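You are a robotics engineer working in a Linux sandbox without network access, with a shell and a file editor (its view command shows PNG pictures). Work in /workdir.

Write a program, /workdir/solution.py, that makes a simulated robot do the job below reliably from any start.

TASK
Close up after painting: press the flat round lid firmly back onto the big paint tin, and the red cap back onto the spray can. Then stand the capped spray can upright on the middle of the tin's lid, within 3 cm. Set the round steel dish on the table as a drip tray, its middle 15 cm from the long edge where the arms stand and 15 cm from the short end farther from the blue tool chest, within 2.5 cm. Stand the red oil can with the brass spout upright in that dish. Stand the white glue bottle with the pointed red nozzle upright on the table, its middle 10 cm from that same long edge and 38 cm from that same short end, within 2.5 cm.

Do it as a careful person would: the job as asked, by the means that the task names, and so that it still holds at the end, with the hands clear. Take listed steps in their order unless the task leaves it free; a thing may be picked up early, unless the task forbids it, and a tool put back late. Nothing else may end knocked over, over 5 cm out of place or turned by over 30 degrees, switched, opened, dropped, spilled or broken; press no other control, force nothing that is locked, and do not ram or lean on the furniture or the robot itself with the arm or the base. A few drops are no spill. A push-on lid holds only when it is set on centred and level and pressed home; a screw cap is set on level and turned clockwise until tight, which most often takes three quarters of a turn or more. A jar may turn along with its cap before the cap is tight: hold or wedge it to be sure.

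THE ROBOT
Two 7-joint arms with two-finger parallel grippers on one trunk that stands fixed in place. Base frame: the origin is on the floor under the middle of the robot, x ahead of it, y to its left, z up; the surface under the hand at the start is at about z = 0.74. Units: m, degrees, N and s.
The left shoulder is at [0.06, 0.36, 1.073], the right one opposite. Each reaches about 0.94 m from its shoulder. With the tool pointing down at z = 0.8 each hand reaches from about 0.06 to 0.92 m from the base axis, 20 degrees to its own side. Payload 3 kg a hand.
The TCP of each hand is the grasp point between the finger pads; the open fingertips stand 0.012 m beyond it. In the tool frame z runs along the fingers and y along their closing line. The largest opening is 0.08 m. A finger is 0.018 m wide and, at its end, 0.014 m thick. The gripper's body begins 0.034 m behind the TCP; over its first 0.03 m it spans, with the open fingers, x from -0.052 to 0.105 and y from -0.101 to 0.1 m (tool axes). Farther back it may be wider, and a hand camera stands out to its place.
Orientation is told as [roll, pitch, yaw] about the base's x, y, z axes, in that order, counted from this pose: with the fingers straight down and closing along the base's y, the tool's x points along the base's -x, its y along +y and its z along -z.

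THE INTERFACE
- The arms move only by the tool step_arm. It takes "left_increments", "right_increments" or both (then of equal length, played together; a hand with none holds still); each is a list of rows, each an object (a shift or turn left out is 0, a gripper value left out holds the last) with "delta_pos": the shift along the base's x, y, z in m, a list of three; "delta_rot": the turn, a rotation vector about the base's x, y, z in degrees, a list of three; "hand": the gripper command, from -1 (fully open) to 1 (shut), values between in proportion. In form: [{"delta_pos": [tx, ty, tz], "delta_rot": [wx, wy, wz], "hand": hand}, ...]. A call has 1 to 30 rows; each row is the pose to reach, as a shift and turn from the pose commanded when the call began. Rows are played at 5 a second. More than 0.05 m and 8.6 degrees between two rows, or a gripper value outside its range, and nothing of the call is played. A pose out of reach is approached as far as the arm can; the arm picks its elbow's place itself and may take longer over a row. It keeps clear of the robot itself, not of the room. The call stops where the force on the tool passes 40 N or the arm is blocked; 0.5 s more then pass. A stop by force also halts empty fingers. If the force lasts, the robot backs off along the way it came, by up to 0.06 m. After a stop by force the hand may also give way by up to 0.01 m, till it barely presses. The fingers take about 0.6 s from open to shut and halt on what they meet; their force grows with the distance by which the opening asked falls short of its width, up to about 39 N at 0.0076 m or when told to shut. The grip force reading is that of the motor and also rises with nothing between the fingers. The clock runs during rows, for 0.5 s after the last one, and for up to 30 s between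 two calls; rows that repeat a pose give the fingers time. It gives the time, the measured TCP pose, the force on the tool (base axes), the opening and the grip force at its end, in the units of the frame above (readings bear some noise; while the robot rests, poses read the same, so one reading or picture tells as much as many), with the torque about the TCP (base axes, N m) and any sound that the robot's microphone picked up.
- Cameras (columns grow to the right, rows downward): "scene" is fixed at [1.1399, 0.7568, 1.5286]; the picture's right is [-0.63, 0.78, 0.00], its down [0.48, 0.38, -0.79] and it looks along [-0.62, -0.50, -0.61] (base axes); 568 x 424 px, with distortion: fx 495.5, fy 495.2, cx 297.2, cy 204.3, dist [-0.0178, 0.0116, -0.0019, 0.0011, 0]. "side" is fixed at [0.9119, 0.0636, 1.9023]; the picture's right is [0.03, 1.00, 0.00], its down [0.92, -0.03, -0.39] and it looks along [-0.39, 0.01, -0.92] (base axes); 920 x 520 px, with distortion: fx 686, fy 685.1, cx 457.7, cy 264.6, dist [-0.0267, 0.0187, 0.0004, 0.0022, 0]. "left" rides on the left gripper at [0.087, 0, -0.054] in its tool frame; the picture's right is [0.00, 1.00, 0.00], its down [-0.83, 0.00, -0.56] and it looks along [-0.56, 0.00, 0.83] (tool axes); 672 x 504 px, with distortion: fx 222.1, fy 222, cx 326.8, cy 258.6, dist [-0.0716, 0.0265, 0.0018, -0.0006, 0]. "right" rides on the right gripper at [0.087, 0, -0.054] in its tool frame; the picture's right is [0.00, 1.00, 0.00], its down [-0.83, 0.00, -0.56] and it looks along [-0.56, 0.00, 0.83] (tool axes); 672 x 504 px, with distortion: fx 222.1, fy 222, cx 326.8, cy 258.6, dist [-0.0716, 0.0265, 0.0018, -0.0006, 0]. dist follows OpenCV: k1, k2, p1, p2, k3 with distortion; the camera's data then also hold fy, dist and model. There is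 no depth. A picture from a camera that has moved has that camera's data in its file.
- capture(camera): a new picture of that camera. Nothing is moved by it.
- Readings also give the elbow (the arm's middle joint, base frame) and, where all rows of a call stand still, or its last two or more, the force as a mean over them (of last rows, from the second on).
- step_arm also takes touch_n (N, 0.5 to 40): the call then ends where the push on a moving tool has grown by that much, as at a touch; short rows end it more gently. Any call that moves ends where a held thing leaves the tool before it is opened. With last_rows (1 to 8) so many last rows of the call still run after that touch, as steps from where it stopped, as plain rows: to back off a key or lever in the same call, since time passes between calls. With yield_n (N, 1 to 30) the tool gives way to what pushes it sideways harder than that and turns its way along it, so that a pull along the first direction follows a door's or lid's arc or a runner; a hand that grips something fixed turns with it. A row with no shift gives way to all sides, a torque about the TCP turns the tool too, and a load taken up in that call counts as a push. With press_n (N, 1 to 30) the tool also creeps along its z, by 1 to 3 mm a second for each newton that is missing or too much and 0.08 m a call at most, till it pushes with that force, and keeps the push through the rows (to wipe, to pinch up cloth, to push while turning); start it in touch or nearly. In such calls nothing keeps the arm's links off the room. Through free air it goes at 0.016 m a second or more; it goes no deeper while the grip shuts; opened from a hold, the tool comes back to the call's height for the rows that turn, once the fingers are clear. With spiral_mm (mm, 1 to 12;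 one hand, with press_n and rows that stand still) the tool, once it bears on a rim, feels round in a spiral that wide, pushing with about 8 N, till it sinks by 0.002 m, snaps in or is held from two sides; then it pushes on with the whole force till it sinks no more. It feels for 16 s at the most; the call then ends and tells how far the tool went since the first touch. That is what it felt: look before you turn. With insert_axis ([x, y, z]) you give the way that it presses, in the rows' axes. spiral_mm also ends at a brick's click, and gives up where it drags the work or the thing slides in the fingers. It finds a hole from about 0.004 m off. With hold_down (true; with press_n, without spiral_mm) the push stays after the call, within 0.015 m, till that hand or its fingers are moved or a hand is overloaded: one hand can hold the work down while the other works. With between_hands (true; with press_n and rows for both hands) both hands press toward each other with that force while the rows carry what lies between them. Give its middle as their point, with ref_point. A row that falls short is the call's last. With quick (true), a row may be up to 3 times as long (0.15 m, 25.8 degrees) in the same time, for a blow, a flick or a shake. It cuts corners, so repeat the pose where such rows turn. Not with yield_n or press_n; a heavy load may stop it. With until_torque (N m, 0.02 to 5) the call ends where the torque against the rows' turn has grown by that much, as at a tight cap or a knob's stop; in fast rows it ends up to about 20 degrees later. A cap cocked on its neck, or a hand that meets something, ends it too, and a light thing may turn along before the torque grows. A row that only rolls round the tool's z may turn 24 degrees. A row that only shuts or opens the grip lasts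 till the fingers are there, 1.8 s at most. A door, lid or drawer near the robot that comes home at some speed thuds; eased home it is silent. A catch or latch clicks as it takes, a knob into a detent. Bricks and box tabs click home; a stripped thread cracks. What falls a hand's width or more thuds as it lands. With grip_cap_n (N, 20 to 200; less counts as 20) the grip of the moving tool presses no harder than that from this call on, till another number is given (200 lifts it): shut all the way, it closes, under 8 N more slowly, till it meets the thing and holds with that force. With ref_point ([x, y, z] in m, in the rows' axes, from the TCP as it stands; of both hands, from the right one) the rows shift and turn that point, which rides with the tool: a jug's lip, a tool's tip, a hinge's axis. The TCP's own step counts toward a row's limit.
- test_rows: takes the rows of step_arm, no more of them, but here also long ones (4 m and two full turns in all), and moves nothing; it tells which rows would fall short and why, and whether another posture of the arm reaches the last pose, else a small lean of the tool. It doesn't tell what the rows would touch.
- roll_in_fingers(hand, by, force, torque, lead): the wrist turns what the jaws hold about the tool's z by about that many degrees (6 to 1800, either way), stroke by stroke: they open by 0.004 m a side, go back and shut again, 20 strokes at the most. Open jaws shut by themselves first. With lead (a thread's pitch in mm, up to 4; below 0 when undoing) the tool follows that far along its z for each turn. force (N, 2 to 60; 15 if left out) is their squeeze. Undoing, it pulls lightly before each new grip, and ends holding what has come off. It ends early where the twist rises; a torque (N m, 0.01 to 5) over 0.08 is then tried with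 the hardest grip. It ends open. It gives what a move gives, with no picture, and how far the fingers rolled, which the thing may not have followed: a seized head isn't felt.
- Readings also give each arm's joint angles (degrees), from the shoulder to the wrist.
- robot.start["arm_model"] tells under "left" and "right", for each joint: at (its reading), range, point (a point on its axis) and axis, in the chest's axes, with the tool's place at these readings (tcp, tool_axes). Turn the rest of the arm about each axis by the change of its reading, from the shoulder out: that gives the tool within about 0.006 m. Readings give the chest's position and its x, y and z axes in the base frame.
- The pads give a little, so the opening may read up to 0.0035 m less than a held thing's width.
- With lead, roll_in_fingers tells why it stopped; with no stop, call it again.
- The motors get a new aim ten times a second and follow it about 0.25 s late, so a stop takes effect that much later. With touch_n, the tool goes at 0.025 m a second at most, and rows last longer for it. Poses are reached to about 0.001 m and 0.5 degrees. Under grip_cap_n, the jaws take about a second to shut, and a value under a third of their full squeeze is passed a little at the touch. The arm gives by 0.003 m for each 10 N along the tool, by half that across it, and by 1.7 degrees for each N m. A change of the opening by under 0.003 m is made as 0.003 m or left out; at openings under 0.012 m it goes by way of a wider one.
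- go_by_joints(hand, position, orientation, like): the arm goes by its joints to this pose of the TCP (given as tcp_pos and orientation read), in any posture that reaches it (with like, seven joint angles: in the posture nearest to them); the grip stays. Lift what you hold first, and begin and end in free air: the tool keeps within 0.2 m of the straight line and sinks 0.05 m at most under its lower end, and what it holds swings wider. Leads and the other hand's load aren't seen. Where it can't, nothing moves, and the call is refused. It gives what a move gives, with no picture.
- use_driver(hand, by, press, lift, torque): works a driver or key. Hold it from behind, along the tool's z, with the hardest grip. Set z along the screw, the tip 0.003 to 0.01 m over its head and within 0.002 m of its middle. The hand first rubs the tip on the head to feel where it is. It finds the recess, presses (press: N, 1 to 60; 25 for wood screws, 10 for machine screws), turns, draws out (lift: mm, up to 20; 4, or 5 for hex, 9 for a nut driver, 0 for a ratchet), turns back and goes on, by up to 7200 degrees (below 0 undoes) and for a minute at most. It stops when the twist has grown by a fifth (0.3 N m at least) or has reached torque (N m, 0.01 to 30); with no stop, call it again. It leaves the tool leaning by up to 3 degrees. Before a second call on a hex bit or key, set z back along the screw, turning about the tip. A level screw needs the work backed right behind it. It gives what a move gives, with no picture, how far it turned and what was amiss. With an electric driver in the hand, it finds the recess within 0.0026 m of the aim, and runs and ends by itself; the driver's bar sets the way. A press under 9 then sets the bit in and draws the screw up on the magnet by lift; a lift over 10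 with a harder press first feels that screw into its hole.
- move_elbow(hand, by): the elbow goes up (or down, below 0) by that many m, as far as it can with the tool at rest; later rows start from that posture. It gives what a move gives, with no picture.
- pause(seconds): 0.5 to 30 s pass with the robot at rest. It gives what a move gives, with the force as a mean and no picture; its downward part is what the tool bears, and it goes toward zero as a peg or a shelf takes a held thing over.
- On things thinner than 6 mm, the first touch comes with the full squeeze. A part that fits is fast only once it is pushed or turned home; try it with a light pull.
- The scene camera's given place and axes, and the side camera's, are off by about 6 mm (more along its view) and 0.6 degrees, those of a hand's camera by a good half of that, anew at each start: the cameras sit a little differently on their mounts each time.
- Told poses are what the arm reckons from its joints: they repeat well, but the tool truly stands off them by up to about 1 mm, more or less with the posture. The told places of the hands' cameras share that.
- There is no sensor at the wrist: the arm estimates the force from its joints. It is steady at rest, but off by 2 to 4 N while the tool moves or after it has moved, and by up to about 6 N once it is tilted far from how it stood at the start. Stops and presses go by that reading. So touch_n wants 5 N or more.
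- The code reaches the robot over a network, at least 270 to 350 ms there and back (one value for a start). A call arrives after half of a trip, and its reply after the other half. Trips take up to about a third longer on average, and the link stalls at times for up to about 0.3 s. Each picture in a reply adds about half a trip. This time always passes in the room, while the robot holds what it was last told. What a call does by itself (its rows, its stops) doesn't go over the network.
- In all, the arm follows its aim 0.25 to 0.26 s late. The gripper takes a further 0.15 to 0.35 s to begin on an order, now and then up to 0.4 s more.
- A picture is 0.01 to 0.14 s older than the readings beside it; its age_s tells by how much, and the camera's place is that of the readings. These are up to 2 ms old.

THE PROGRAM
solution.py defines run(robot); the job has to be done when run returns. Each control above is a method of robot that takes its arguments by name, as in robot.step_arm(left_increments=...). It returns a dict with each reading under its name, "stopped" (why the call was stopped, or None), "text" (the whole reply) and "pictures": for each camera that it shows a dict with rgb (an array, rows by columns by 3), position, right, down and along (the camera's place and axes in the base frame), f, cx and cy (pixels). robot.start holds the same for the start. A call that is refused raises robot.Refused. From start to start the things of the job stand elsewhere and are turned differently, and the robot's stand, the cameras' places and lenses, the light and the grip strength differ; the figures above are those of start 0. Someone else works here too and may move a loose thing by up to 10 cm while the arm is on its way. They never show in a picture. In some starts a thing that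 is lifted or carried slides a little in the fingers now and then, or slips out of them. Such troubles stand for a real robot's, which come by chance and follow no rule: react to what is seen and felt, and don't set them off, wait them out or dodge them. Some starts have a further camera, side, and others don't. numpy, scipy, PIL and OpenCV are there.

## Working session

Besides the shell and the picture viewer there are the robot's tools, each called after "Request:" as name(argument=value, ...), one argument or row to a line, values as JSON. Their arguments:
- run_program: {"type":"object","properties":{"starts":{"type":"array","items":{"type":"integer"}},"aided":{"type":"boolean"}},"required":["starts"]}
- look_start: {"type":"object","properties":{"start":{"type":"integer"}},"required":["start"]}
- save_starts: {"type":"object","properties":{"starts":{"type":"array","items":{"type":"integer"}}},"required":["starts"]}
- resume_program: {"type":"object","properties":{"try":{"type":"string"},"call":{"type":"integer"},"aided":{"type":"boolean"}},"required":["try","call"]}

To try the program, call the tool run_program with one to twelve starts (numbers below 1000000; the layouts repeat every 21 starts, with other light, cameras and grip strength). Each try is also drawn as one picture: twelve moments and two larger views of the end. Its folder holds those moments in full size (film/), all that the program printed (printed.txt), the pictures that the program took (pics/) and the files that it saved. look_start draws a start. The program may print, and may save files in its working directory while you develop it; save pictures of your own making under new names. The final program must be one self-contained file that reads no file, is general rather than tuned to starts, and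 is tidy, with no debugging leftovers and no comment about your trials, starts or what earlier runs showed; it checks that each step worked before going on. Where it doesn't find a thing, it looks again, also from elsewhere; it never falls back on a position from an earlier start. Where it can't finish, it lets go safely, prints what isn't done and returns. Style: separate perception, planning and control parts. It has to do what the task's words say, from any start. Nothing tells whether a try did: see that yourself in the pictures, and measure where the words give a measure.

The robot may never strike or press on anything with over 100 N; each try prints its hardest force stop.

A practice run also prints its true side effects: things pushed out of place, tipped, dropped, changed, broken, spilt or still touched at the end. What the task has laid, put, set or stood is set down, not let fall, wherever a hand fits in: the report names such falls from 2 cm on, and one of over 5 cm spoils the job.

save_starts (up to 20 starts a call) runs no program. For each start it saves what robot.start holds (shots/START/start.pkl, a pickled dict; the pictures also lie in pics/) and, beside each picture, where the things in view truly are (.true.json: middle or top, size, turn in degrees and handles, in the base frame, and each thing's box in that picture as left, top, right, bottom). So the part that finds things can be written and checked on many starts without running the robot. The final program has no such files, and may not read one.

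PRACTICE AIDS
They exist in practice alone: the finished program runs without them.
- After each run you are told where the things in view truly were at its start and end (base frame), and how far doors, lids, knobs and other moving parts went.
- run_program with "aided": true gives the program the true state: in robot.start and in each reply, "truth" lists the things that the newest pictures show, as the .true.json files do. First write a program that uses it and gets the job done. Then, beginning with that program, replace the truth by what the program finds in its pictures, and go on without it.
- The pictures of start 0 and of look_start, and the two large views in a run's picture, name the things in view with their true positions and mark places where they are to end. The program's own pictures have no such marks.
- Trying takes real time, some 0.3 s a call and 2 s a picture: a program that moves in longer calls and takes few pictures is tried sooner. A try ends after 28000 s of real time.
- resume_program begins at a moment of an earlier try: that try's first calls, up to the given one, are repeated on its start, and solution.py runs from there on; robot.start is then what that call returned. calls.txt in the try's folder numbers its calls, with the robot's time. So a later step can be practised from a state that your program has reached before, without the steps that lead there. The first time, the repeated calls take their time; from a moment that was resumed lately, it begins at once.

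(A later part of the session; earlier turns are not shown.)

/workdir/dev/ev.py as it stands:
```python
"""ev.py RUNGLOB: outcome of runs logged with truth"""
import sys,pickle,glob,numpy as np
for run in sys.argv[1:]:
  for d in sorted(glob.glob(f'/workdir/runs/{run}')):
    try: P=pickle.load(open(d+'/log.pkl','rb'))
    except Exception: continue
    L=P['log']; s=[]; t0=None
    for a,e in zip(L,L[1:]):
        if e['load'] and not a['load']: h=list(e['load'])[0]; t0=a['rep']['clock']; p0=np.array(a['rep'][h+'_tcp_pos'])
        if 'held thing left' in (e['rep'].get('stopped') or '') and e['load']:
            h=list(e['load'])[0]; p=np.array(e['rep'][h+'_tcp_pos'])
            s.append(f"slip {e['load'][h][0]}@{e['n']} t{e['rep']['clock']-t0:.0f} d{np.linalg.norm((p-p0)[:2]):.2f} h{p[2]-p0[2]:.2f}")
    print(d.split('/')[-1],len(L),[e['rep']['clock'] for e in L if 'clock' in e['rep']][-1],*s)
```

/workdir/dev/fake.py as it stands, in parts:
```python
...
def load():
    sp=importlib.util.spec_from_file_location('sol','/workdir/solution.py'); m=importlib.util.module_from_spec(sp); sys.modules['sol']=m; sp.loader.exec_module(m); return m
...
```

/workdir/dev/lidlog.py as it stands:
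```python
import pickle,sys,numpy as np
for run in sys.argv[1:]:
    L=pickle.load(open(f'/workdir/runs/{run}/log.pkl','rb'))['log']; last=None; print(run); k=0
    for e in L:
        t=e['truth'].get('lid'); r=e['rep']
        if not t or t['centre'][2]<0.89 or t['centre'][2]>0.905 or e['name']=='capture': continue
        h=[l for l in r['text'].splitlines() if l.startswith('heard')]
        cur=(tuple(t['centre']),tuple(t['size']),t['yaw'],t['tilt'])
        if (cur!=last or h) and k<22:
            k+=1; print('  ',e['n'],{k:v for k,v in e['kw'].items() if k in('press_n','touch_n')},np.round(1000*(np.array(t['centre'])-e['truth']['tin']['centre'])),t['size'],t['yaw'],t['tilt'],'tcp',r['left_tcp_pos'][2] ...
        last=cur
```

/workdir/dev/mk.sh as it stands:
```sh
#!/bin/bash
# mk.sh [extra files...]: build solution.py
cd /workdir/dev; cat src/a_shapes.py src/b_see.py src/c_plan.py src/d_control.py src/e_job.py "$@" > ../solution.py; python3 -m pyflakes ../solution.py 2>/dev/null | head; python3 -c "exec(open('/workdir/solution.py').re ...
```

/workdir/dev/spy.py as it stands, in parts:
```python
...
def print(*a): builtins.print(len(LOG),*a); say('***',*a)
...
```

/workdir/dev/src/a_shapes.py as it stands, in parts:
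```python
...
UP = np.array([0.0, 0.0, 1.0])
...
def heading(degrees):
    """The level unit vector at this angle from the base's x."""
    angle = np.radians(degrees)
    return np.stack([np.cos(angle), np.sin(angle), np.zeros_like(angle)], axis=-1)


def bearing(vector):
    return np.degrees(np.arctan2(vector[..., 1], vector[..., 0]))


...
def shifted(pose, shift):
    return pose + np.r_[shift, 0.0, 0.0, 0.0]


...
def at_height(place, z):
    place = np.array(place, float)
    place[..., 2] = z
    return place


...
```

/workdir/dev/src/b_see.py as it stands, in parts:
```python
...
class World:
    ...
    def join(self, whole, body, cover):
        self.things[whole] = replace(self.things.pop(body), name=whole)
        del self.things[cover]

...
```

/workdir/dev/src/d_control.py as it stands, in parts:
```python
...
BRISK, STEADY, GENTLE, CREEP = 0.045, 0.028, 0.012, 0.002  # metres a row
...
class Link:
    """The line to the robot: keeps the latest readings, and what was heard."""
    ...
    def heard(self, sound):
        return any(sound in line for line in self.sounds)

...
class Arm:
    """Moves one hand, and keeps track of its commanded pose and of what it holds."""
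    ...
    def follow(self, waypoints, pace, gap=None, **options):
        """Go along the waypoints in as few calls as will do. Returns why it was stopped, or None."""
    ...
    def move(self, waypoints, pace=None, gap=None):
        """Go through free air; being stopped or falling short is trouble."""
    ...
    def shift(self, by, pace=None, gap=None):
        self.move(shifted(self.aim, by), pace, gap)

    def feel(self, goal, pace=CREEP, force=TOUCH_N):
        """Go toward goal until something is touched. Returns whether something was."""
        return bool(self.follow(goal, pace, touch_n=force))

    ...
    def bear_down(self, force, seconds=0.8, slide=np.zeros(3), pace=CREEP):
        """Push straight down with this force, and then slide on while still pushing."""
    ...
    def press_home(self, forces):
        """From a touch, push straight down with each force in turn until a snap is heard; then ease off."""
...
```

```bash
cd /workdir/dev && python3 ev.py '016*' | grep slip; for s in 41 44 48 51 40 43 49; do echo == $s; grep -E "press_lid|lay_lid" ../runs/016_start$s/say.txt | grep -v go_by | cut -c1-170; done
```

```text
016_start40 184 353.4 slip cap@81 t2 d0.00 h0.09
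016_start42 230 451.8 slip capped can@102 t3 d0.00 h0.12 slip glue@204 t2 d0.09 h0.04
016_start46 186 359.7 slip cap@80 t2 d0.00 h0.09
016_start50 199 370.7 slip capped can@99 t3 d0.00 h0.13 slip oil@153 t2 d0.02 h0.08
== 41
[58 131.0] close_tin/press_lid lid True [1.62, 1.63, 0.77, 0.86] [0.7166 0.4073 0.896 ] tilt 0 d [2.2 0.1 0. ]
[67 146.4] close_tin/press_lid lid True [1.66, 1.66, 1.12, 1.06] [0.7251 0.3883 0.896 ] tilt 0 d [-2.6  3.9 -0. ]
[75 158.9] close_tin/press_lid lid True [1.68, 1.68, 1.17, 1.12] [0.7257 0.3882 0.896 ] tilt 0 d [-1.9  3.8 -0. ]
[84 172.3] close_tin/press_lid lid True [1.66, 1.66, 1.16, 1.11] [0.7256 0.3881 0.896 ] tilt 0 d [-2.   3.7 -0. ]
[92 185.1] close_tin/press_lid lid True [1.67, 1.66, 1.16, 1.07] [0.7254 0.3883 0.896 ] tilt 0 d [-2.2  3.9 -0. ]
[100 197.2] close_tin/press_lid lid True [1.68, 1.68, 1.16, 1.07] [0.7253 0.3884 0.896 ] tilt 0 d [-2.4  4.  -0. ]
[113 221.1]     step_arm close_tin/press_lid ['heard: snap']
== 44
[58 130.9] close_tin/press_lid lid True [1.71, 1.72, 0.68, 1.08] [0.7621 0.4312 0.896 ] tilt 0 d [0.5 0.2 0. ]
[62 141.8]     step_arm close_tin/press_lid ['heard: snap']
[66 145.4] close_tin/press_lid lid True [1.82, 1.82, 1.81, 1.15] [0.7736 0.4102 0.896 ] tilt 0 d [-1.5  2.3 -0. ]
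== 48
[58 128.0] close_tin/press_lid lid True [1.73, 1.72, 0.71, 1.66] [0.7227 0.4169 0.896 ] tilt 0 d [ 0.6 -1.3  0. ]
[61 134.6]     step_arm close_tin/press_lid ['heard: snap']
[66 142.1] close_tin/press_lid lid True [1.84, 1.84, 1.68, 1.15] [0.7328 0.3995 0.896 ] tilt 0 d [-1.7  3.3 -0. ]
== 51
[56 128.2] close_tin/press_lid lid True [1.74, 1.74, 0.71, 1.7] [0.8636 0.3407 0.896 ] tilt 0 d [1.9 0.2 0. ]
[60 139.5]     step_arm close_tin/press_lid ['heard: snap']
[65 144.1] close_tin/press_lid lid True [1.83, 1.83, 1.65, 1.05] [0.8705 0.3173 0.896 ] tilt 0 d [-0.3  0.9 -0. ]
== 40
[56 122.9] close_tin/press_lid lid True [1.69, 1.69, 0.7, 1.69] [0.8857 0.3687 0.896 ] tilt 0 d [-0.3  1.4  0. ]
[65 138.4] close_tin/press_lid lid True [1.88, 1.88, 1.03, 0.95] [0.8977 0.3462 0.896 ] tilt 0 d [-0.6  1.  -0. ]
[72 151.6]     step_arm close_tin/press_lid ['heard: snap']
== 43
[56 124.1] close_tin/press_lid lid True [1.6, 1.6, 0.61, 0.83] [0.8477 0.3921 0.896 ] tilt 0 d [ 0.9 -0.1  0. ]
[65 139.7] close_tin/press_lid lid True [1.82, 1.82, 1.79, 1.34] [0.8593 0.3712 0.896 ] tilt 0 d [-0.8  1.5 -0. ]
[72 153.6]     step_arm close_tin/press_lid ['heard: snap']
== 49
[63 139.2] close_tin/press_lid lid True [1.77, 1.77, 0.62, 0.9] [0.8853 0.3236 0.896 ] tilt 0 d [0.7 0.1 0. ]
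[71 153.6] close_tin/press_lid lid True [1.91, 1.91, 1.5, 0.92] [0.8974 0.3019 0.896 ] tilt 0 d [-0.4  2.   0. ]
[78 166.5]     step_arm close_tin/press_lid ['heard: snap']
```

```bash
cd /workdir/dev && cat > lg.py <<'EOF'
import pickle,sys,glob,numpy as np
def load_log(run):
    d=glob.glob(f'/workdir/runs/{run}')[0]
    return pickle.load(open(d+'/log.pkl','rb'))
if __name__=='__main__':
    L=load_log(sys.argv[1])['log']; a,b=int(sys.argv[2]),int(sys.argv[3]); h=sys.argv[4] if len(sys.argv)>4 else 'left'; nm=sys.argv[5] if len(sys.argv)>5 else 'lid'
    for e in L:
        if a<=e['n']<=b:
            r=e['rep']; kw=' '.join(f"{k[:5]}={len(v) if 'incr' in k else v}" for k,v in e['kw'].items() if k not in('insert_axis','position','orientation','like'))
            t=e['truth'].get(nm,{})
            if e['name']=='capture': continue
            print(e['n'],kw,r.get(h+'_tcp_pos'),r.get(h+'_ft_force'),r.get(h+'_finger_gap'),(r['stopped'] or '')[:30],*[l for l in r['text'].splitlines() if l.startswith('heard')],*([t.get('centre'),t.get('tilt'),'*' if nm in e['fresh'] else ''] if t else []))
EOF
python3 lg.py 016_start41 59 73;  python3 lg.py 016_start41 105 115; echo; python3 lg.py 016_start48 59 70; echo;  python3 lg.py 016_start44 59 70
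```

```text
59 left_=6 [0.6994, 0.4434, 0.9236] [1.6, -0.1, 0.8] 0.0 
60 left_=11 touch=6.0 [0.6997, 0.4435, 0.9125] [1.7, -2.0, 0.8] 0.0 stopped in row 8 (left hand): 
61 left_=17 press=8 [0.7102, 0.4231, 0.9117] [-0.7, 3.2, 8.3] 0.0 
62 left_=3 [0.7102, 0.4199, 0.9226] [2.2, -0.7, 0.8] 0.0 
63 left_=1 [0.7104, 0.4236, 0.9279] [2.9, -0.7, 0.1] 0.0 
64 left_=6 [0.7276, 0.3848, 0.9943] [1.1, 1.4, -0.2] 0.0 
68 left_=6 [0.7034, 0.422, 0.9243] [1.8, -1.3, 1.8] 0.0 
69 left_=11 touch=6.0 [0.7032, 0.4224, 0.912] [3.5, -1.5, 1.3] 0.0 stopped in row 10 (left hand):
70 left_=7 press=8 [0.7057, 0.4201, 0.9117] [-1.9, 3.0, 9.1] 0.0 
71 left_=3 [0.7059, 0.4178, 0.9232] [2.0, -0.7, 0.7] 0.0 
72 left_=5 [0.7279, 0.3827, 0.9899] [1.5, -0.5, 0.6] 0.0 
105 left_=4 [0.7273, 0.3829, 0.9198] [2.5, 0.2, 0.4] 0.0 
106 left_=11 touch=6.0 [0.7282, 0.3829, 0.9109] [1.4, -1.4, 2.1] 0.0 stopped in row 8 (left hand): 
107 left_=4 [0.7283, 0.3828, 0.9104] [-1.2, -1.4, 9.7] 0.0 
108 left_=5 [0.728, 0.3828, 0.9101] [-1.3, -0.4, 19.9] 0.0 
109 left_=4 [0.7282, 0.3827, 0.9099] [-2.8, -2.3, 26.6] 0.0 
110 left_=3 [0.7282, 0.3827, 0.9099] [-2.8, -0.8, 30.1] 0.0 
111 left_=3 [0.7282, 0.3826, 0.9099] [-1.2, -1.4, 32.8] 0.0 
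112 left_=2 [0.7281, 0.3827, 0.9098] [-0.2, -1.9, 35.5] 0.0 
113 left_=6 [0.7245, 0.3829, 0.9687] [1.9, -1.8, 0.5] 0.0  heard: snap
114 left_=12 [0.5499, 0.1782, 0.8497] [2.6, 0.4, 1.4] 0.0801 

59 left_=6 [0.7026, 0.4518, 0.9235] [-1.6, -0.6, 1.7] 0.0 
60 left_=11 touch=6.0 [0.7033, 0.4522, 0.9126] [-1.2, 0.5, 0.9] 0.0 stopped in row 9 (left hand): 
61 left_=16 press=8 [0.7146, 0.4332, 0.9108] [-1.2, 0.4, 0.6] 0.0 stopped in row 16 (left hand): heard: snap
62 left_=3 [0.7143, 0.4333, 0.9252] [-0.4, 0.3, -1.5] 0.0 
63 left_=6 [0.7341, 0.3958, 0.9935] [-0.2, 0.4, -1.7] 0.0 
67 left_=5 [0.734, 0.3962, 0.923] [-0.8, -0.9, 1.6] 0.0 
68 left_=11 touch=6.0 [0.734, 0.3966, 0.9105] [-1.1, -0.6, 1.6] 0.0 stopped in row 10 (left hand):
69 left_=4 [0.734, 0.3966, 0.9104] [-4.6, -0.6, 10.2] 0.0 
70 left_=6 [0.7337, 0.3964, 0.9856] [-0.7, -0.3, -2.2] 0.0 

59 left_=6 [0.743, 0.4663, 0.9241] [1.1, -0.4, 0.7] 0.0 
60 left_=11 touch=6.0 [0.7432, 0.4662, 0.9132] [1.4, 0.2, 2.3] 0.0 stopped in row 9 (left hand): 
61 left_=18 press=8 [0.7556, 0.4442, 0.9109] [-0.1, 3.2, 4.9] 0.0 
62 left_=3 [0.7558, 0.443, 0.9236] [0.5, 0.5, -1.7] 0.0  heard: snap
63 left_=6 [0.7751, 0.4067, 0.9906] [0.7, -0.1, -0.8] 0.0 
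67 left_=5 [0.7753, 0.407, 0.9213] [0.6, -0.8, 0.7] 0.0 
68 left_=11 touch=6.0 [0.7748, 0.4066, 0.9111] [-0.4, 0.0, 0.8] 0.0 stopped in row 9 (left hand): 
69 left_=4 [0.7748, 0.4066, 0.911] [-4.4, 0.1, 10.8] 0.0 
70 left_=6 [0.7751, 0.4069, 0.9849] [0.9, 0.1, -1.4] 0.0 
```

```bash
cd /workdir/dev && sed -i "s/,{k:v for k,v in t.items() if k not in('name','centre','size','yaw','tilt','box','boxes')})/)/; s/t\['size'\],t\['yaw'\],t\['tilt'\],'tcp'/t['yaw'],t['tilt'],'tcp'/" lidlog.py && python3 lidlog.py 012_start16 012_start18 012_start19 012_start20 012_start21; python3 - <<'EOF'
import pickle
L=pickle.load(open('/workdir/runs/012_start18/log.pkl','rb'))['log']
print(L[-1]['truth']['lid'],L[-1]['truth']['tin'],L[-1]['truth']['cap'])
L=pickle.load(open('/workdir/runs/016_start48/log.pkl','rb'))['log']
print(L[60]['rep']['text'][:700])
EOF
```

```text
012_start16
   48 {} [-8. 21. 86.] -124.0 1 tcp 0.903 F [1.5, -1.7, -1.6] []
   49 {'touch_n': 6.0} [-8. 21. 82.] -124.0 1 tcp 0.8984 F [1.8, -2.6, -0.6] []
   50 {} [-8. 21. 81.] -124.0 6 tcp 0.8984 F [1.5, -2.9, -1.6] []
   57 {'touch_n': 6.0} [-8. 21. 81.] -124.0 0 tcp 0.913 F [0.3, 0.0, -0.7] []
   58 {'press_n': 8} [ 1.  1. 79.] -124.0 0 tcp 0.9107 F [0.5, 3.4, 7.0] []
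   59 {} [ 1.  0. 79.] -124.0 0 tcp 0.9227 F [-1.1, -0.4, -0.3] ['heard: snap']
   86 {'press_n': 22} [ 1.  0. 79.] -124.0 0 tcp 1.1398 F [-0.6, -0.7, -0.5] ['heard: snap']
012_start18
   50 {'touch_n': 6.0} [-9. 24. 82.] -127.0 1 tcp 0.8996 F [0.3, -1.1, 0.9] []
   51 {} [-9. 24. 81.] -127.0 0 tcp 0.8995 F [0.2, -1.1, 1.1] []
   60 {'press_n': 8} [ 0.  2. 79.] -127.0 0 tcp 0.9122 F [-1.9, 2.9, 6.7] []
   61 {} [ 0.  1. 79.] -127.0 0 tcp 0.9218 F [-1.6, 0.7, -1.4] ['heard: snap']
   84 {'press_n': 22} [ 0.  1. 79.] -127.0 0 tcp 0.9135 F [-2.4, 4.2, 21.4] ['heard: snap']
012_start19
   50 {'touch_n': 6.0} [-13.  23.  83.] -115.0 1 tcp 0.9 F [2.8, 1.5, 0.2] []
   51 {} [-13.  23.  81.] -116.0 6 tcp 0.9 F [2.8, 1.5, 0.4] []
   59 {'touch_n': 6.0} [-13.  23.  81.] -115.0 0 tcp 0.9148 F [-0.2, 1.4, 2.5] []
   60 {'press_n': 8} [-1.  4. 79.] -115.0 2 tcp 0.9141 F [-1.0, 7.3, 8.3] []
   61 {} [-1.  3. 79.] -115.0 1 tcp 0.9254 F [1.5, 0.9, -0.8] []
   68 {'touch_n': 6.0} [ 0.  3. 79.] -115.0 1 tcp 0.9132 F [2.2, 1.2, 2.1] []
   70 {} [ 0.  3. 79.] -115.0 2 tcp 0.9128 F [-0.8, 0.7, 17.3] []
   75 {} [-1.  3. 79.] -115.0 1 tcp 0.9668 F [1.6, 2.0, -2.4] ['heard: snap']
   89 {'press_n': 22} [-1.  3. 79.] -115.0 1 tcp 0.9135 F [-4.0, 4.1, 21.0] ['heard: snap']
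012_start20
   50 {'touch_n': 6.0} [-14.  21.  82.] -113.0 1 tcp 0.8994 F [1.1, 4.4, 2.8] []
   51 {} [-14.  21.  80.] -114.0 6 tcp 0.8995 F [1.0, 4.3, 2.9] []
   59 {'touch_n': 6.0} [-14.  21.  81.] -113.0 0 tcp 0.9129 F [-0.8, -0.8, 3.6] []
   60 {'press_n': 8} [-1.  2. 79.] -114.0 0 tcp 0.9109 F [0.7, 2.1, 7.1] []
   61 {} [-2.  1. 79.] -114.0 0 tcp 0.9236 F [-0.7, -1.2, -1.1] []
   68 {} [-1.  1. 79.] -114.0 0 tcp 0.9107 F [-2.1, -0.2, 10.7] []
   72 {} [ 0.  0. 81.] -114.0 0 tcp 0.9123 F [-2.1, -2.0, 35.0] ['heard: snap']
   87 {'press_n': 22} [ 0.  0. 81.] -114.0 0 tcp 0.917 F [-5.0, 1.8, 21.8] ['heard: snap']
012_start21
   50 {'touch_n': 6.0} [-14.  21.  82.] -116.0 1 tcp 0.8996 F [2.4, 2.3, -0.8] []
   51 {} [-14.  21.  81.] -116.0 7 tcp 0.8998 F [1.9, 2.4, -1.1] []
   59 {'touch_n': 6.0} [-14.  21.  81.] -116.0 0 tcp 0.9126 F [-1.4, 1.0, 0.8] []
   60 {'press_n': 8} [-1.  1. 79.] -116.0 0 tcp 0.9106 F [-3.6, 2.1, 6.6] []
   69 {} [ 0.  1. 79.] -116.0 0 tcp 0.9105 F [-5.7, 0.4, 20.9] []
   71 {} [ 0.  0. 81.] -116.0 0 tcp 0.9129 F [-5.1, -1.4, 35.5] ['heard: snap']
   89 {'press_n': 22} [ 0.  0. 81.] -116.0 0 tcp 1.1404 F [-0.5, 0.2, 1.0] ['heard: snap']
{'name': 'lid', 'centre': [0.829, 0.27, 0.897], 'size': [0.147, 0.147, 0.004], 'yaw': -127.0, 'tilt': 0, 'foot_top_z': [0.895, 0.898]} {'name': 'paint tin', 'centre': [0.829, 0.269, 0.818], 'size': [0.148, 0.148, 0.157], 'yaw': -164.0, 'tilt': 0, 'foot_top_z': [0.74, 0.897]} {'name': 'lid', 'centre': [0.829, 0.271, 1.071], 'size': [0.066, 0.066, 0.051], 'yaw': -90.0, 'tilt': 0, 'foot_top_z': [1.045, 1.097]}
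clock: 138.5
left_tcp_pos: [0.7146, 0.4332, 0.9108]
left_orientation: [0.0, 0.0, 0.1]
left_ft_force: [-1.2, 0.4, 0.6]
left_wrist_torque: [-0.1, -0.2, -0.07]
left_finger_gap: 0.0
left_gripper_force: 34.5
left_joint angles: [-18.6, 30.1, 13.7, 101.6, -9.1, 49.3, -0.6]
left_elbow: [0.2821, 0.4141, 1.3059]
right_tcp_pos: [0.43, -0.7602, 1.1403]
right_orientation: [0.0, 0.1, -0.1]
right_ft_force: [2.8, -1.3, 1.3]
right_wrist_torque: [0.03, 0.42, -0.02]
right_finger_gap: 0.0801
right_gripper_force: 0.0
right_joint angles: [11.9, -5.2, -57.2, 111.5, -4.7, 71.5, -43.6]
right_elbow: [0.0901, -0.4249, 1.3919]
left joints allow a turn about the tool's z of: [230.0, -130.0]
chest position: [-0.0002, 0.0
```

```bash
cd /workdir/dev && cat > xlib.py <<'EOF'


def setup(robot,hand='left',what='lid'):
    global link,arm
    link=Link(robot); arm=Arm(link,hand); _call=link.call; last={}
    def call(c,**k):
        r=_call(c,**k); T=r.get('truth') or []
        t=[t for t in T if t['name']=='lid' and t['size'][0]>0.09]
        print(c[:4],*[f'{a[:5]}={b}' for a,b in k.items() if a in('press_n','touch_n')],r.get(hand+'_tcp_pos'),r.get(hand+'_ft_force'),(r['stopped'] or '')[20:60],*[l for l in r['text'].splitlines() if l.startswith('heard')],*([t[0]['centre'],t[0]['foot_top_z'],t[0]['yaw']] if t else []))
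        return r
    link.call=call
EOF
cat > x2.py <<'EOF'
def run(robot):
    setup(robot); seat=np.array([0.775,0.408,0.92])
    link.call('pause',seconds=2)
    for i in range(4): link.call('step_arm',left_increments=[{'delta_pos':[0,0,0.001]}])
    arm.aim=arm.pose; arm.shift(0.01*UP); arm.move(np.r_[seat,arm.aim[3:]])
    arm.feel(shifted(arm.aim,-0.02*UP)); link.sounds.clear()
    arm.press_home((25,33,36,37)); link.call('pause',seconds=2); arm.shift(0.01*UP)
EOF
./mk.sh xlib.py x2.py
```

```text
1732 ../solution.py
```

Request:
resume_program(
  try="016_start44",
  call=61,
  aided=true,
)

```text
start 44: the program ran to its end; ended at 166 s after 15 calls; force stops 0; side effects: paint tin/cap is still touched; picture: runs/017_start44/film.png
truly, at the start (base frame, m): paint tin middle [0.775, 0.408, 0.818], turned 99.0 degrees; spray can middle [0.591, 0.098, 0.829], turned -162.0 degrees; lid middle [0.54, 0.39, 0.742], turned -90.0 degrees; steel parts dish middle [0.61, -0.262, 0.761], turned 86.0 degrees; table front strip top [0.56, 0.22, 0.74], turned -90.0 degrees; oil can middle [0.513, -0.005, 0.833], turned -176.0 degrees; parts dish top [0.61, -0.262, 0.754], turned 86.0 degrees; glue bottle middle [0.788, 0.267, 0.827], turned 94.0 degrees
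truly, at the end (base frame, m): paint tin middle [0.775, 0.408, 0.818], turned 99.0 degrees; spray can middle [0.591, 0.098, 0.829], turned -162.0 degrees; lid middle [0.774, 0.409, 0.897], turned -117.0 degrees; steel parts dish middle [0.61, -0.262, 0.761], turned 86.0 degrees; table front strip top [0.56, 0.22, 0.74], turned -90.0 degrees; oil can middle [0.513, -0.005, 0.833], turned -176.0 degrees; parts dish top [0.61, -0.262, 0.754], turned 86.0 degrees; glue bottle middle [0.788, 0.267, 0.827], turned 94.0 degrees; multimeter dial middle [0.886, 0.61, 0.779], turned to -60.0 degrees (shut -60.0, open 60.0); multimeter middle [0.9, 0.61, 0.757], turned -90.0 degrees; 6 mm hex key middle [0.878, 0.15, 0.752], turned -74.0 degrees; 3 mm hex key middle [0.867, 0.141, 0.757], turned -74.0 degrees; lid middle [0.55, 0.23, 0.766], turned -90.0 degrees; 2.5 mm hex key middle [0.867, 0.135, 0.757], turned -74.0 degrees; 5 mm hex key middle [0.878, 0.141, 0.752], turned -74.0 degrees; 10 A cartridge fuse middle [1.03, 0.52, 0.745], turned -68.0 degrees
truly, parts that move: multimeter dial turns from -60 (shut) to 60 (open) degrees: -60 at the start, -60 to -60 on the way, -60 at the end
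paus [0.7555, 0.4443, 0.911] [0.1, 2.9, 4.8]  [0.773, 0.41, 0.897] [0.895, 0.899] -117.0
step [0.7555, 0.4442, 0.911] [0.2, 2.7, 4.7]  [0.773, 0.41, 0.897] [0.895, 0.899] -117.0
step [0.7555, 0.4437, 0.9111] [0.7, 2.6, 2.8]  [0.773, 0.409, 0.897] [0.895, 0.899] -117.0
step [0.7558, 0.4433, 0.9112] [0.4, 1.5, 0.9]  heard: snap [0.773, 0.409, 0.897] [0.895, 0.898] -117.0
step [0.7557, 0.443, 0.9124] [0.2, 0.6, -0.7]  [0.773, 0.409, 0.897] [0.895, 0.898] -117.0
step [0.7553, 0.4431, 0.9223] [0.9, 1.7, -1.4]  [0.773, 0.409, 0.897] [0.895, 0.898] -117.0
step [0.7744, 0.4076, 0.92] [-0.5, 2.7, 0.6]  [0.773, 0.409, 0.897] [0.895, 0.898] -117.0
step touch=6.0 [0.7749, 0.4078, 0.9111] [1.4, 0.7, 1.0] ft hand): the force on the tool changed  [0.773, 0.409, 0.897] [0.895, 0.898] -117.0
step [0.7749, 0.4077, 0.9108] [-5.3, 0.8, 17.6]  [0.774, 0.409, 0.897] [0.895, 0.898] -117.0
step [0.7749, 0.4077, 0.9107] [-4.8, 0.6, 26.7]  [0.774, 0.409, 0.897] [0.895, 0.898] -117.0
step [0.7749, 0.4077, 0.9107] [-1.8, 0.3, 30.7]  [0.774, 0.409, 0.897] [0.895, 0.898] -117.0
step [0.7749, 0.4077, 0.9106] [-3.9, 0.3, 35.8]  [0.774, 0.409, 0.897] [0.895, 0.898] -117.0
paus [0.7749, 0.4077, 0.9106] [-3.7, 0.3, 35.8]  [0.774, 0.409, 0.897] [0.895, 0.898] -117.0
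step [0.7749, 0.4078, 0.9108] [6.1, 1.2, 18.3]  [0.774, 0.409, 0.897] [0.895, 0.898] -117.0
step [0.7749, 0.4077, 0.9107] [7.2, 0.2, 36.3]  [0.774, 0.409, 0.897] [0.895, 0.898] -117.0
```

```bash
cd /workdir/dev && cat > x2.py <<'EOF'
def run(robot):
    setup(robot); T=link.call('capture',camera='left')['truth']
    tin=np.array([t for t in T if t['name']=='paint tin'][0]['centre']); lid=np.array([t for t in T if t['name']=='lid' and t['size'][0]>0.09][0]['centre'])
    way=bearing(tin-lid); rim=at_height(tin,0.897+0.007)
    end=np.r_[rim-0.0725*heading(way),0,0,way]; begin=shifted(end,-0.04*heading(way))
    arm.move([shifted(begin,0.04*UP),begin],gap=0.07)
    arm.feel(end,0.003); arm.move([shifted(end,-0.01*heading(way)),shifted(end,-0.01*heading(way)+0.04*UP)])
    arm.move([np.r_[at_height(tin,0.94),arm.aim[3:]],np.r_[at_height(tin,0.92),arm.aim[3:]]],gap=0)
    arm.feel(shifted(arm.aim,-0.02*UP)); link.sounds.clear()
    arm.press_home((15,25,30,33,36,37)); arm.shift(0.05*UP)
EOF
./mk.sh xlib.py x2.py
```

```text
1735 ../solution.py
```

Request:
resume_program(
  try="016_start44",
  call=58,
  aided=true,
)

```text
start 44: the program ran to its end; ended at 157 s after 13 calls; force stops 0; side effects: none; picture: runs/018_start44/film.png
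truly, at the start (base frame, m): paint tin middle [0.775, 0.408, 0.818], turned 99.0 degrees; spray can middle [0.591, 0.098, 0.829], turned -162.0 degrees; lid middle [0.54, 0.39, 0.742], turned -90.0 degrees; steel parts dish middle [0.61, -0.262, 0.761], turned 86.0 degrees; table front strip top [0.56, 0.22, 0.74], turned -90.0 degrees; oil can middle [0.513, -0.005, 0.833], turned -176.0 degrees; parts dish top [0.61, -0.262, 0.754], turned 86.0 degrees; glue bottle middle [0.788, 0.267, 0.827], turned 94.0 degrees
truly, at the end (base frame, m): paint tin middle [0.775, 0.408, 0.818], turned 99.0 degrees; spray can middle [0.591, 0.098, 0.829], turned -162.0 degrees; lid middle [0.771, 0.415, 0.897], turned -114.0 degrees; steel parts dish middle [0.61, -0.262, 0.761], turned 86.0 degrees; oil can middle [0.513, -0.005, 0.833], turned -176.0 degrees; parts dish top [0.61, -0.262, 0.754], turned 86.0 degrees; glue bottle middle [0.788, 0.267, 0.827], turned 94.0 degrees; multimeter dial middle [0.886, 0.61, 0.779], turned to -60.0 degrees (shut -60.0, open 60.0); multimeter middle [0.9, 0.61, 0.757], turned -90.0 degrees; lid middle [0.55, 0.23, 0.766], turned -90.0 degrees; 6 mm hex key middle [0.878, 0.15, 0.752], turned -74.0 degrees; 3 mm hex key middle [0.867, 0.141, 0.757], turned -74.0 degrees; 2.5 mm hex key middle [0.867, 0.135, 0.757], turned -74.0 degrees; 5 mm hex key middle [0.878, 0.141, 0.752], turned -74.0 degrees; 2.2 mm hex key middle [0.867, 0.131, 0.757], turned -74.0 degrees; hex key holder middle [0.88, 0.147, 0.749], turned -74.0 degrees
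truly, parts that move: multimeter dial turns from -60 (shut) to 60 (open) degrees: -60 at the start, -60 to -60 on the way, -60 at the end
capt None None  [0.761, 0.43, 0.899] [0.886, 0.911] -117.0
step [0.7146, 0.5027, 0.9038] [0.9, -1.5, 0.8]  [0.761, 0.43, 0.899] [0.886, 0.911] -117.0
step touch=6.0 [0.7334, 0.4741, 0.9037] [0.6, -0.1, -0.3] eft hand): the force on the tool changed [0.771, 0.415, 0.897] [0.889, 0.905] -114.0
step [0.7301, 0.4772, 0.9443] [0.3, 0.7, -1.9]  [0.771, 0.415, 0.897] [0.889, 0.905] -114.0
step [0.7748, 0.4069, 0.9202] [1.0, 0.6, 0.7]  [0.771, 0.415, 0.897] [0.889, 0.905] -114.0
step touch=6.0 [0.7747, 0.4078, 0.9114] [2.1, 0.3, 1.6] ft hand): the force on the tool changed  [0.771, 0.415, 0.897] [0.889, 0.905] -114.0
step [0.7748, 0.4077, 0.9109] [-0.2, 0.0, 9.3]  [0.771, 0.415, 0.897] [0.888, 0.905] -114.0
step [0.775, 0.4074, 0.9106] [0.7, -0.3, 19.2]  [0.771, 0.415, 0.897] [0.888, 0.905] -114.0
step [0.7752, 0.4072, 0.9104] [-1.5, -0.6, 25.9]  [0.771, 0.415, 0.896] [0.887, 0.905] -114.0
step [0.7752, 0.4069, 0.9103] [0.5, -0.6, 30.4]  [0.771, 0.415, 0.896] [0.887, 0.905] -114.0
step [0.7753, 0.4069, 0.9103] [-0.4, -0.4, 33.8]  [0.771, 0.415, 0.896] [0.887, 0.905] -114.0
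step [0.7754, 0.4069, 0.9102] [1.4, 0.4, 35.1]  [0.771, 0.415, 0.896] [0.887, 0.905] -114.0
step [0.7725, 0.4068, 0.9389] [0.7, 1.2, -0.2]  [0.771, 0.415, 0.897] [0.887, 0.907] -114.0
```

Request:
resume_program(
  try="016_start41",
  call=58,
  aided=true,
)

```text
start 41: the program ran to its end; ended at 158 s after 13 calls; force stops 0; side effects: none; picture: runs/019_start41/film.png
truly, at the start (base frame, m): paint tin middle [0.728, 0.386, 0.818], turned -13.0 degrees; spray can middle [0.653, 0.181, 0.829], turned 18.0 degrees; lid middle [0.54, 0.34, 0.742], turned -90.0 degrees; steel parts dish middle [0.552, -0.326, 0.761], turned -131.0 degrees; table front strip top [0.56, 0.17, 0.74], turned -90.0 degrees; oil can middle [0.62, -0.036, 0.833], turned 167.0 degrees; parts dish top [0.552, -0.326, 0.754], turned -131.0 degrees; glue bottle middle [0.894, 0.266, 0.827], turned -141.0 degrees; lid middle [0.55, 0.18, 0.766], turned -90.0 degrees; red test probe middle [0.791, -0.138, 0.773], turned 155.0 degrees; wall switch middle [0.787, -0.121, 0.756], turned -98.0 degrees; red test lead middle [0.82, -0.137, 0.765]
truly, at the end (base frame, m): paint tin middle [0.728, 0.386, 0.818], turned -13.0 degrees; spray can middle [0.653, 0.181, 0.829], turned 18.0 degrees; lid middle [0.724, 0.392, 0.897], turned -113.0 degrees; steel parts dish middle [0.552, -0.326, 0.761], turned -131.0 degrees; table front strip top [0.56, 0.17, 0.74], turned -90.0 degrees; oil can middle [0.62, -0.036, 0.833], turned 167.0 degrees; parts dish top [0.552, -0.326, 0.754], turned -131.0 degrees; glue bottle middle [0.894, 0.266, 0.827], turned -141.0 degrees; multimeter dial middle [0.886, 0.56, 0.779], turned to -60.0 degrees (shut -60.0, open 60.0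); multimeter middle [0.9, 0.56, 0.757], turned -90.0 degrees; lid middle [0.55, 0.18, 0.766], turned -90.0 degrees; 6 mm hex key middle [0.878, 0.1, 0.752], turned -74.0 degrees; 3 mm hex key middle [0.867, 0.091, 0.757], turned -74.0 degrees; 10 A cartridge fuse middle [1.03, 0.47, 0.745], turned -68.0 degrees; 2.5 mm hex key middle [0.867, 0.085, 0.757], turned -74.0 degrees; 5 mm hex key middle [0.878, 0.091, 0.752], turned -74.0 degrees
truly, parts that move: multimeter dial turns from -60 (shut) to 60 (open) degrees: -60 at the start, -60 to -60 on the way, -60 at the end
capt None None  [0.716, 0.408, 0.899] [0.886, 0.911] -114.0
step [0.6739, 0.4848, 0.9036] [1.7, -0.7, 1.2]  [0.716, 0.408, 0.899] [0.886, 0.911] -114.0
step touch=6.0 [0.6909, 0.454, 0.9041] [1.5, 0.1, 0.5] eft hand): the force on the tool changed [0.724, 0.392, 0.897] [0.888, 0.906] -113.0
step [0.6886, 0.458, 0.9436] [2.1, -0.3, 0.3]  [0.724, 0.392, 0.897] [0.888, 0.906] -113.0
step [0.7281, 0.3855, 0.9202] [2.8, -0.4, 1.2]  [0.724, 0.392, 0.897] [0.888, 0.906] -113.0
step touch=6.0 [0.7282, 0.3861, 0.9107] [2.6, 0.5, 3.2] ft hand): the force on the tool changed  [0.724, 0.392, 0.897] [0.888, 0.906] -113.0
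step [0.7282, 0.3862, 0.9102] [-0.3, 0.5, 11.3]  [0.724, 0.392, 0.897] [0.888, 0.905] -113.0
step [0.7283, 0.3857, 0.9101] [-0.5, -0.1, 20.3]  [0.724, 0.392, 0.896] [0.888, 0.905] -113.0
step [0.7284, 0.3855, 0.91] [-1.2, 1.3, 25.0]  [0.724, 0.392, 0.896] [0.888, 0.905] -113.0
step [0.7285, 0.3853, 0.9099] [-0.6, 0.9, 29.8]  [0.724, 0.392, 0.896] [0.888, 0.905] -113.0
step [0.7286, 0.3852, 0.9098] [-0.5, 0.4, 34.5]  [0.724, 0.392, 0.896] [0.888, 0.905] -113.0
step [0.7285, 0.3853, 0.9098] [1.0, 0.2, 35.5]  [0.724, 0.392, 0.896] [0.888, 0.905] -113.0
step [0.7245, 0.3858, 0.9398] [2.4, -2.0, 0.1]  [0.724, 0.392, 0.897] [0.886, 0.908] -113.0
```

```bash
cd /workdir/dev && cat > x2.py <<'EOF'
def run(robot):
    setup(robot)
    arm.shift(-0.07*UP); top=arm.aim
    for f in (10,14,18,22,26,30,34):
        arm.feel(shifted(top,-0.02*UP)); arm.bear_down(f,3); arm.follow(shifted(top,0.005*UP),GENTLE)
        if link.heard('snap'): break
    arm.shift(0.05*UP)
EOF
./mk.sh xlib.py x2.py
```

```text
1732 ../solution.py
```

Request:
resume_program(
  try="016_start43",
  call=65,
  aided=true,
)

```text
start 43: the program crashed; ended at 191 s after 21 calls; force stops 0; side effects: paint tin/cap is still touched; picture: runs/020_start43/film.png
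truly, at the start (base frame, m): paint tin middle [0.861, 0.369, 0.818], turned 1.0 degrees; spray can middle [0.489, 0.023, 0.829], turned 27.0 degrees; lid middle [0.54, 0.34, 0.742], turned -90.0 degrees; steel parts dish middle [0.641, -0.198, 0.761], turned 89.0 degrees; table front strip top [0.56, 0.17, 0.74], turned -90.0 degrees; oil can middle [0.713, 0.039, 0.833], turned 164.0 degrees; parts dish top [0.641, -0.198, 0.754], turned 89.0 degrees; glue bottle middle [0.853, 0.179, 0.827], turned -119.0 degrees; lid middle [0.55, 0.18, 0.766], turned -90.0 degrees; red test probe middle [0.791, -0.138, 0.773], turned 155.0 degrees; wall switch middle [0.787, -0.121, 0.756], turned -98.0 degrees; red test lead middle [0.82, -0.137, 0.765]; red lead plug middle [0.806, -0.172, 0.744], turned 146.0 degrees; black test lead middle [0.814, -0.133, 0.747]
truly, at the end (base frame, m): paint tin middle [0.861, 0.369, 0.818], turned 1.0 degrees; spray can middle [0.489, 0.023, 0.829], turned 27.0 degrees; lid middle [0.864, 0.372, 0.897], turned -113.0 degrees; steel parts dish middle [0.641, -0.198, 0.761], turned 89.0 degrees; table front strip top [0.56, 0.17, 0.74], turned -90.0 degrees; oil can middle [0.713, 0.039, 0.833], turned 164.0 degrees; parts dish top [0.641, -0.198, 0.754], turned 89.0 degrees; glue bottle middle [0.853, 0.179, 0.827], turned -119.0 degrees; multimeter dial middle [0.886, 0.56, 0.779], turned to -60.0 degrees (shut -60.0, open 60.0); multimeter middle [0.9, 0.56, 0.757], turned -90.0 degrees; 10 A cartridge fuse middle [1.03, 0.47, 0.745], turned -68.0 degrees; 16 A cartridge fuse middle [1.09, 0.48, 0.745], turned -99.0 degrees; 6 mm hex key middle [0.878, 0.1, 0.752], turned -74.0 degrees; 3 mm hex key middle [0.867, 0.091, 0.757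], turned -74.0 degrees; 5 mm hex key middle [0.878, 0.091, 0.752], turned -74.0 degrees; 2.5 mm hex key middle [0.867, 0.085, 0.757], turned -74.0 degrees
truly, parts that move: multimeter dial turns from -60 (shut) to 60 (open) degrees: -60 at the start, -60 to -60 on the way, -60 at the end
03, 0.3701, 0.9104] [-4.1, 3.5, 22.6]  [0.862, 0.371, 0.896] [0.894, 0.899] -114.0
step [0.859, 0.3695, 0.9118] [1.0, 1.3, -1.9]  [0.861, 0.371, 0.897] [0.895, 0.898] -114.0
step touch=6.0 [0.86, 0.3693, 0.9112] [0.1, -0.3, -0.4] ft hand): the force on the tool changed  [0.863, 0.371, 0.897] [0.895, 0.899] -114.0
step press=26 [0.8606, 0.3699, 0.9107] [-2.9, 0.4, 24.9]  [0.863, 0.372, 0.897] [0.894, 0.899] -114.0
step [0.8589, 0.3696, 0.9112] [1.8, -0.1, 2.3]  [0.863, 0.372, 0.897] [0.895, 0.899] -114.0
step touch=6.0 [0.8589, 0.3696, 0.9112] [-0.3, -0.1, 0.0] ft hand): the force on the tool changed  [0.863, 0.372, 0.897] [0.895, 0.899] -113.0
step press=30 [0.8604, 0.3697, 0.9092] [-5.0, -0.4, 30.4]  [0.864, 0.372, 0.897] [0.878, 0.915] -113.0
step [0.859, 0.3694, 0.9105] [2.2, -0.5, 3.9]  [0.864, 0.372, 0.897] [0.882, 0.912] -113.0
step touch=6.0 [0.8585, 0.3692, 0.911] [1.8, 0.0, 1.5] ft hand): the force on the tool changed  [0.864, 0.372, 0.897] [0.883, 0.912] -113.0
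Traceback (most recent call last):
  File "solution.py", line 1173, in call
    reply = getattr(self.robot, control)(**arguments)
Refused: 34 is not a number from 1 to 30

The above exception was the direct cause of the following exception:

Traceback (most recent call last):
  File "solution.py", line 1730, in run
    arm.feel(shifted(top,-0.02*UP)); arm.bear_down(f,3); arm.follow(shifted(top,0.005*UP),GENTLE)
                                     ~~~~~~~~~~~~~^^^^^
  File "solution.py", line 1284, in bear_down
    if self.play(at_height(poses, self.aim[2]), press_n=force, insert_axis=[0, 0, -1]):
       ~~~~~~~~~^^^^^^^^^^^^^^^^^^^^^^^^^^^^^^^^^^^^^^^^^^^^^^^^^^^^^^^^^^^^^^^^^^^^^^
  File "solution.py", line 1234, in play
    reply = self.link.call("step_arm", **{f"{self.hand}_increments": self.rows(poses, gap)}, **options)
  File "solution.py", line 1721, in call
    r=_call(c,**k); T=r.get('truth') or []
  File "solution.py", line 1175, in call
    raise Trouble(f"{control} was refused: {refusal}") from refusal
<run_path>.Trouble: step_arm was refused: 34 is not a number from 1 to 30
```

```bash
cd /workdir/dev && cat > x2.py <<'EOF'
def run(robot):
    setup(robot); T=link.call('capture',camera='left')['truth']
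    tin=np.array([t for t in T if t['name']=='paint tin'][0]['centre']); lid=np.array([t for t in T if t['name']=='lid' and t['size'][0]>0.09][0]['centre'])
    way=bearing(tin-lid); rim=at_height(tin,0.897+0.007)
    end=np.r_[rim-0.066*heading(way),0,0,way]; begin=shifted(end,-0.025*heading(way))
    arm.move([shifted(begin,0.04*UP),begin],gap=0.07)
    arm.feel(end,0.002); arm.move([shifted(end,-0.02*heading(way)),shifted(end,-0.02*heading(way)+0.04*UP)])
    arm.move([np.r_[at_height(tin,0.94),arm.aim[3:]],np.r_[at_height(tin,0.92),arm.aim[3:]]],gap=0.07)
    arm.feel(shifted(arm.aim,-0.02*UP)); link.sounds.clear()
    arm.press_home((15,25,30,33,36,37)); arm.shift(0.05*UP)
EOF
./mk.sh xlib.py x2.py
```

```text
1735 ../solution.py
```

Request:
resume_program(
  try="016_start41",
  call=67,
  aided=true,
)

```text
start 41: the program ran to its end; ended at 172 s after 13 calls; force stops 0; side effects: none; picture: runs/021_start41/film.png
truly, at the start (base frame, m): paint tin middle [0.728, 0.386, 0.818], turned -13.0 degrees; spray can middle [0.653, 0.181, 0.829], turned 18.0 degrees; lid middle [0.54, 0.34, 0.742], turned -90.0 degrees; steel parts dish middle [0.552, -0.326, 0.761], turned -131.0 degrees; table front strip top [0.56, 0.17, 0.74], turned -90.0 degrees; oil can middle [0.62, -0.036, 0.833], turned 167.0 degrees; parts dish top [0.552, -0.326, 0.754], turned -131.0 degrees; glue bottle middle [0.894, 0.266, 0.827], turned -141.0 degrees; lid middle [0.55, 0.18, 0.766], turned -90.0 degrees; red test probe middle [0.791, -0.138, 0.773], turned 155.0 degrees; wall switch middle [0.787, -0.121, 0.756], turned -98.0 degrees; red test lead middle [0.82, -0.137, 0.765]
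truly, at the end (base frame, m): paint tin middle [0.728, 0.385, 0.818], turned -13.0 degrees; spray can middle [0.653, 0.181, 0.829], turned 18.0 degrees; lid middle [0.725, 0.389, 0.897], turned -113.0 degrees; steel parts dish middle [0.552, -0.326, 0.761], turned -131.0 degrees; table front strip top [0.56, 0.17, 0.74], turned -90.0 degrees; oil can middle [0.62, -0.036, 0.833], turned 167.0 degrees; parts dish top [0.552, -0.326, 0.754], turned -131.0 degrees; glue bottle middle [0.894, 0.266, 0.827], turned -141.0 degrees; multimeter dial middle [0.886, 0.56, 0.779], turned to -60.0 degrees (shut -60.0, open 60.0); multimeter middle [0.9, 0.56, 0.757], turned -90.0 degrees; lid middle [0.55, 0.18, 0.766], turned -90.0 degrees; 10 A cartridge fuse middle [1.03, 0.47, 0.745], turned -68.0 degrees; 6 mm hex key middle [0.878, 0.1, 0.752], turned -74.0 degrees; 3 mm hex key middle [0.867, 0.091, 0.757], turned -74.0 degrees; 2.5 mm hex key middle [0.867, 0.085, 0.757], turned -74.0 degrees; 5 mm hex key middle [0.878, 0.091, 0.752], turned -74.0 degrees
truly, parts that move: multimeter dial turns from -60 (shut) to 60 (open) degrees: -60 at the start, -60 to -60 on the way, -60 at the end
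capt None None  [0.725, 0.389, 0.897] [0.892, 0.902] -114.0
step [0.6644, 0.4501, 0.9043] [1.1, 0.2, 1.1]  [0.725, 0.389, 0.897] [0.892, 0.902] -114.0
step touch=6.0 [0.6758, 0.4381, 0.9038] [1.1, -0.4, 1.0] eft hand): the force on the tool changed [0.726, 0.388, 0.897] [0.892, 0.902] -113.0
step [0.6673, 0.4469, 0.9443] [2.0, 0.1, 0.7]  [0.725, 0.389, 0.897] [0.892, 0.902] -113.0
step [0.7285, 0.3854, 0.9201] [1.8, -0.2, 2.9]  [0.725, 0.389, 0.897] [0.892, 0.902] -113.0
step touch=6.0 [0.7282, 0.386, 0.9106] [2.1, -1.7, 2.7] eft hand): the force on the tool changed [0.725, 0.389, 0.897] [0.892, 0.902] -113.0
step [0.7284, 0.3859, 0.9102] [-0.4, -1.7, 10.2]  [0.726, 0.389, 0.897] [0.892, 0.902] -113.0
step [0.7287, 0.3857, 0.9103] [-1.7, -2.5, 20.9]  [0.726, 0.389, 0.897] [0.892, 0.902] -113.0
step [0.7288, 0.3855, 0.9102] [-2.2, -1.1, 25.8]  [0.726, 0.388, 0.897] [0.891, 0.902] -113.0
step [0.7288, 0.3854, 0.9102] [-1.1, -1.2, 30.7]  [0.726, 0.388, 0.897] [0.891, 0.902] -113.0
step [0.7288, 0.3854, 0.9101] [0.0, -1.6, 33.7]  [0.726, 0.388, 0.896] [0.891, 0.902] -113.0
step [0.7288, 0.3854, 0.9101] [-0.5, -1.5, 35.4]  [0.726, 0.388, 0.896] [0.891, 0.902] -113.0
step [0.7254, 0.3863, 0.9396] [2.4, 1.3, -0.6]  heard: snap [0.725, 0.389, 0.897] [0.892, 0.902] -113.0
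```

```bash
cd /workdir/dev && cat > lidlog.py <<'EOF'
import pickle,sys,glob,numpy as np
for run in sys.argv[1:]:
  for d in sorted(glob.glob(f'/workdir/runs/{run}')):
    L=pickle.load(open(f'{d}/log.pkl','rb'))['log']; out=[]; last=None
    for e in L:
        t=e['truth'].get('lid'); r=e['rep']
        if not t or t['centre'][2]<0.88 or t['centre'][2]>0.905 or e['name']=='capture' or not any(k in e['tag'] for k in('press_lid','seat_lid')): continue
        h=[l for l in r['text'].splitlines() if l.startswith('heard')]
        o=np.round(1000*(np.array(t['centre'])-e['truth']['tin']['centre'])).astype(int)
        cur=f"({o[0]},{o[1]},{o[2]})s{1000*np.ptp(t['foot_top_z']):.0f}"
        if cur!=last or h: out.append(f"{e['n']}:{'slide' if 'press_n' in e['kw'] else ''}{cur}F{r['left_ft_force'][2]:.0f}{'SNAP' if h else ''}{'STOP' if 'passed' in (r['stopped'] or '') else ''}")
        last=cur
    print(d.split('/')[-1],*out[:14])
EOF
python3 lidlog.py '012*'; grep -h "stopped" ../runs/016_start48/calls.txt | head -5 | cut -c1-200; python3 - <<'EOF'
import pickle
for s in (48,49):
  L=pickle.load(open(f'/workdir/runs/016_start{s}/log.pkl','rb'))['log']
  for e in L:
    if e['rep'].get('stopped') and 'touch_n' not in e['kw']: print(s,e['n'],e['tag'],e['rep']['stopped'])
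EOF
```

```text
012_start16 52:(-8,21,81)s25F-0 57:(-8,21,81)s4F-1 58:slide(1,1,79)s4F7 59:(1,0,79)s3F-0SNAP
012_start17 67:(-12,22,81)s4F-0 73:(-13,22,81)s4F-1 74:slide(-2,1,79)s3F1SNAPSTOP
012_start18 53:(-9,24,81)s4F1 60:slide(0,2,79)s4F7 61:(0,1,79)s3F-1SNAP
012_start19 53:(-13,23,81)s26F-2 59:(-13,23,81)s3F2 60:slide(-1,4,79)s10F8 61:(-1,3,79)s8F-1 68:(0,3,79)s8F2 70:(0,3,79)s9F17 75:(-1,3,79)s8F-2SNAP
012_start20 53:(-14,21,80)s25F1 59:(-14,21,81)s3F4 60:slide(-1,2,79)s3F7 61:(-2,1,79)s3F-1 68:(-1,1,79)s3F11 72:(0,0,81)s3F35SNAP
012_start21 53:(-14,21,81)s28F-1 59:(-14,21,81)s4F1 60:slide(-1,1,79)s4F7 61:(-1,1,79)s3F-0 68:(-1,1,79)s4F10 69:(0,1,79)s4F21 70:(0,1,79)s5F27 71:(0,0,81)s4F36SNAP 72:(0,0,81)s3F0
48 61 close_tin/press_lid stopped in row 16 (left hand): the force on the tool passed its limit at 40 N (the readings are from after the stop); the commanded pose is now the measured one
49 24 close_tin/drag_lid stopped in row 10 (left hand): the force on the tool passed its limit at 40 N (the readings are from after the stop); the commanded pose is now the measured one
```

```bash
cd /workdir/dev && sed -i "s/        print(c\[:4\]/        if 'press_n' in k or 'heard' in r['text'] or SHOW[0]: print(c[:4]/" xlib.py && echo "SHOW=[0]" >> xlib.py && cat > x2.py <<'EOF'
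def run(robot):
    setup(robot)
    def state():
        T=link.call('capture',camera='left')['truth']; l=[t for t in T if t['name']=='lid' and t['size'][0]>0.09][0]
        print('  ',l['centre'],l['foot_top_z'])
        return np.array([t for t in T if t['name']=='paint tin'][0]['centre']),np.array(l['centre']),np.ptp(l['foot_top_z'])
    for r,f,s in ((0.058,8,0.0),(0.058,8,0.006),(0.058,16,0.006),(0.058,8,0.012),(0.058,25,0.01)):
        tin,lid,span=state()
        if span<0.006: break
        way=heading(bearing(tin-lid)); p=np.r_[at_height(lid-r*way,0.925),arm.aim[3:]]
        arm.move([shifted(p,0.02*UP),p]); arm.feel(shifted(p,-0.02*UP)); arm.bear_down(f,1,s*way); arm.shift(0.05*UP)
    state()
EOF
./mk.sh xlib.py x2.py
```

```text
1738 ../solution.py
```

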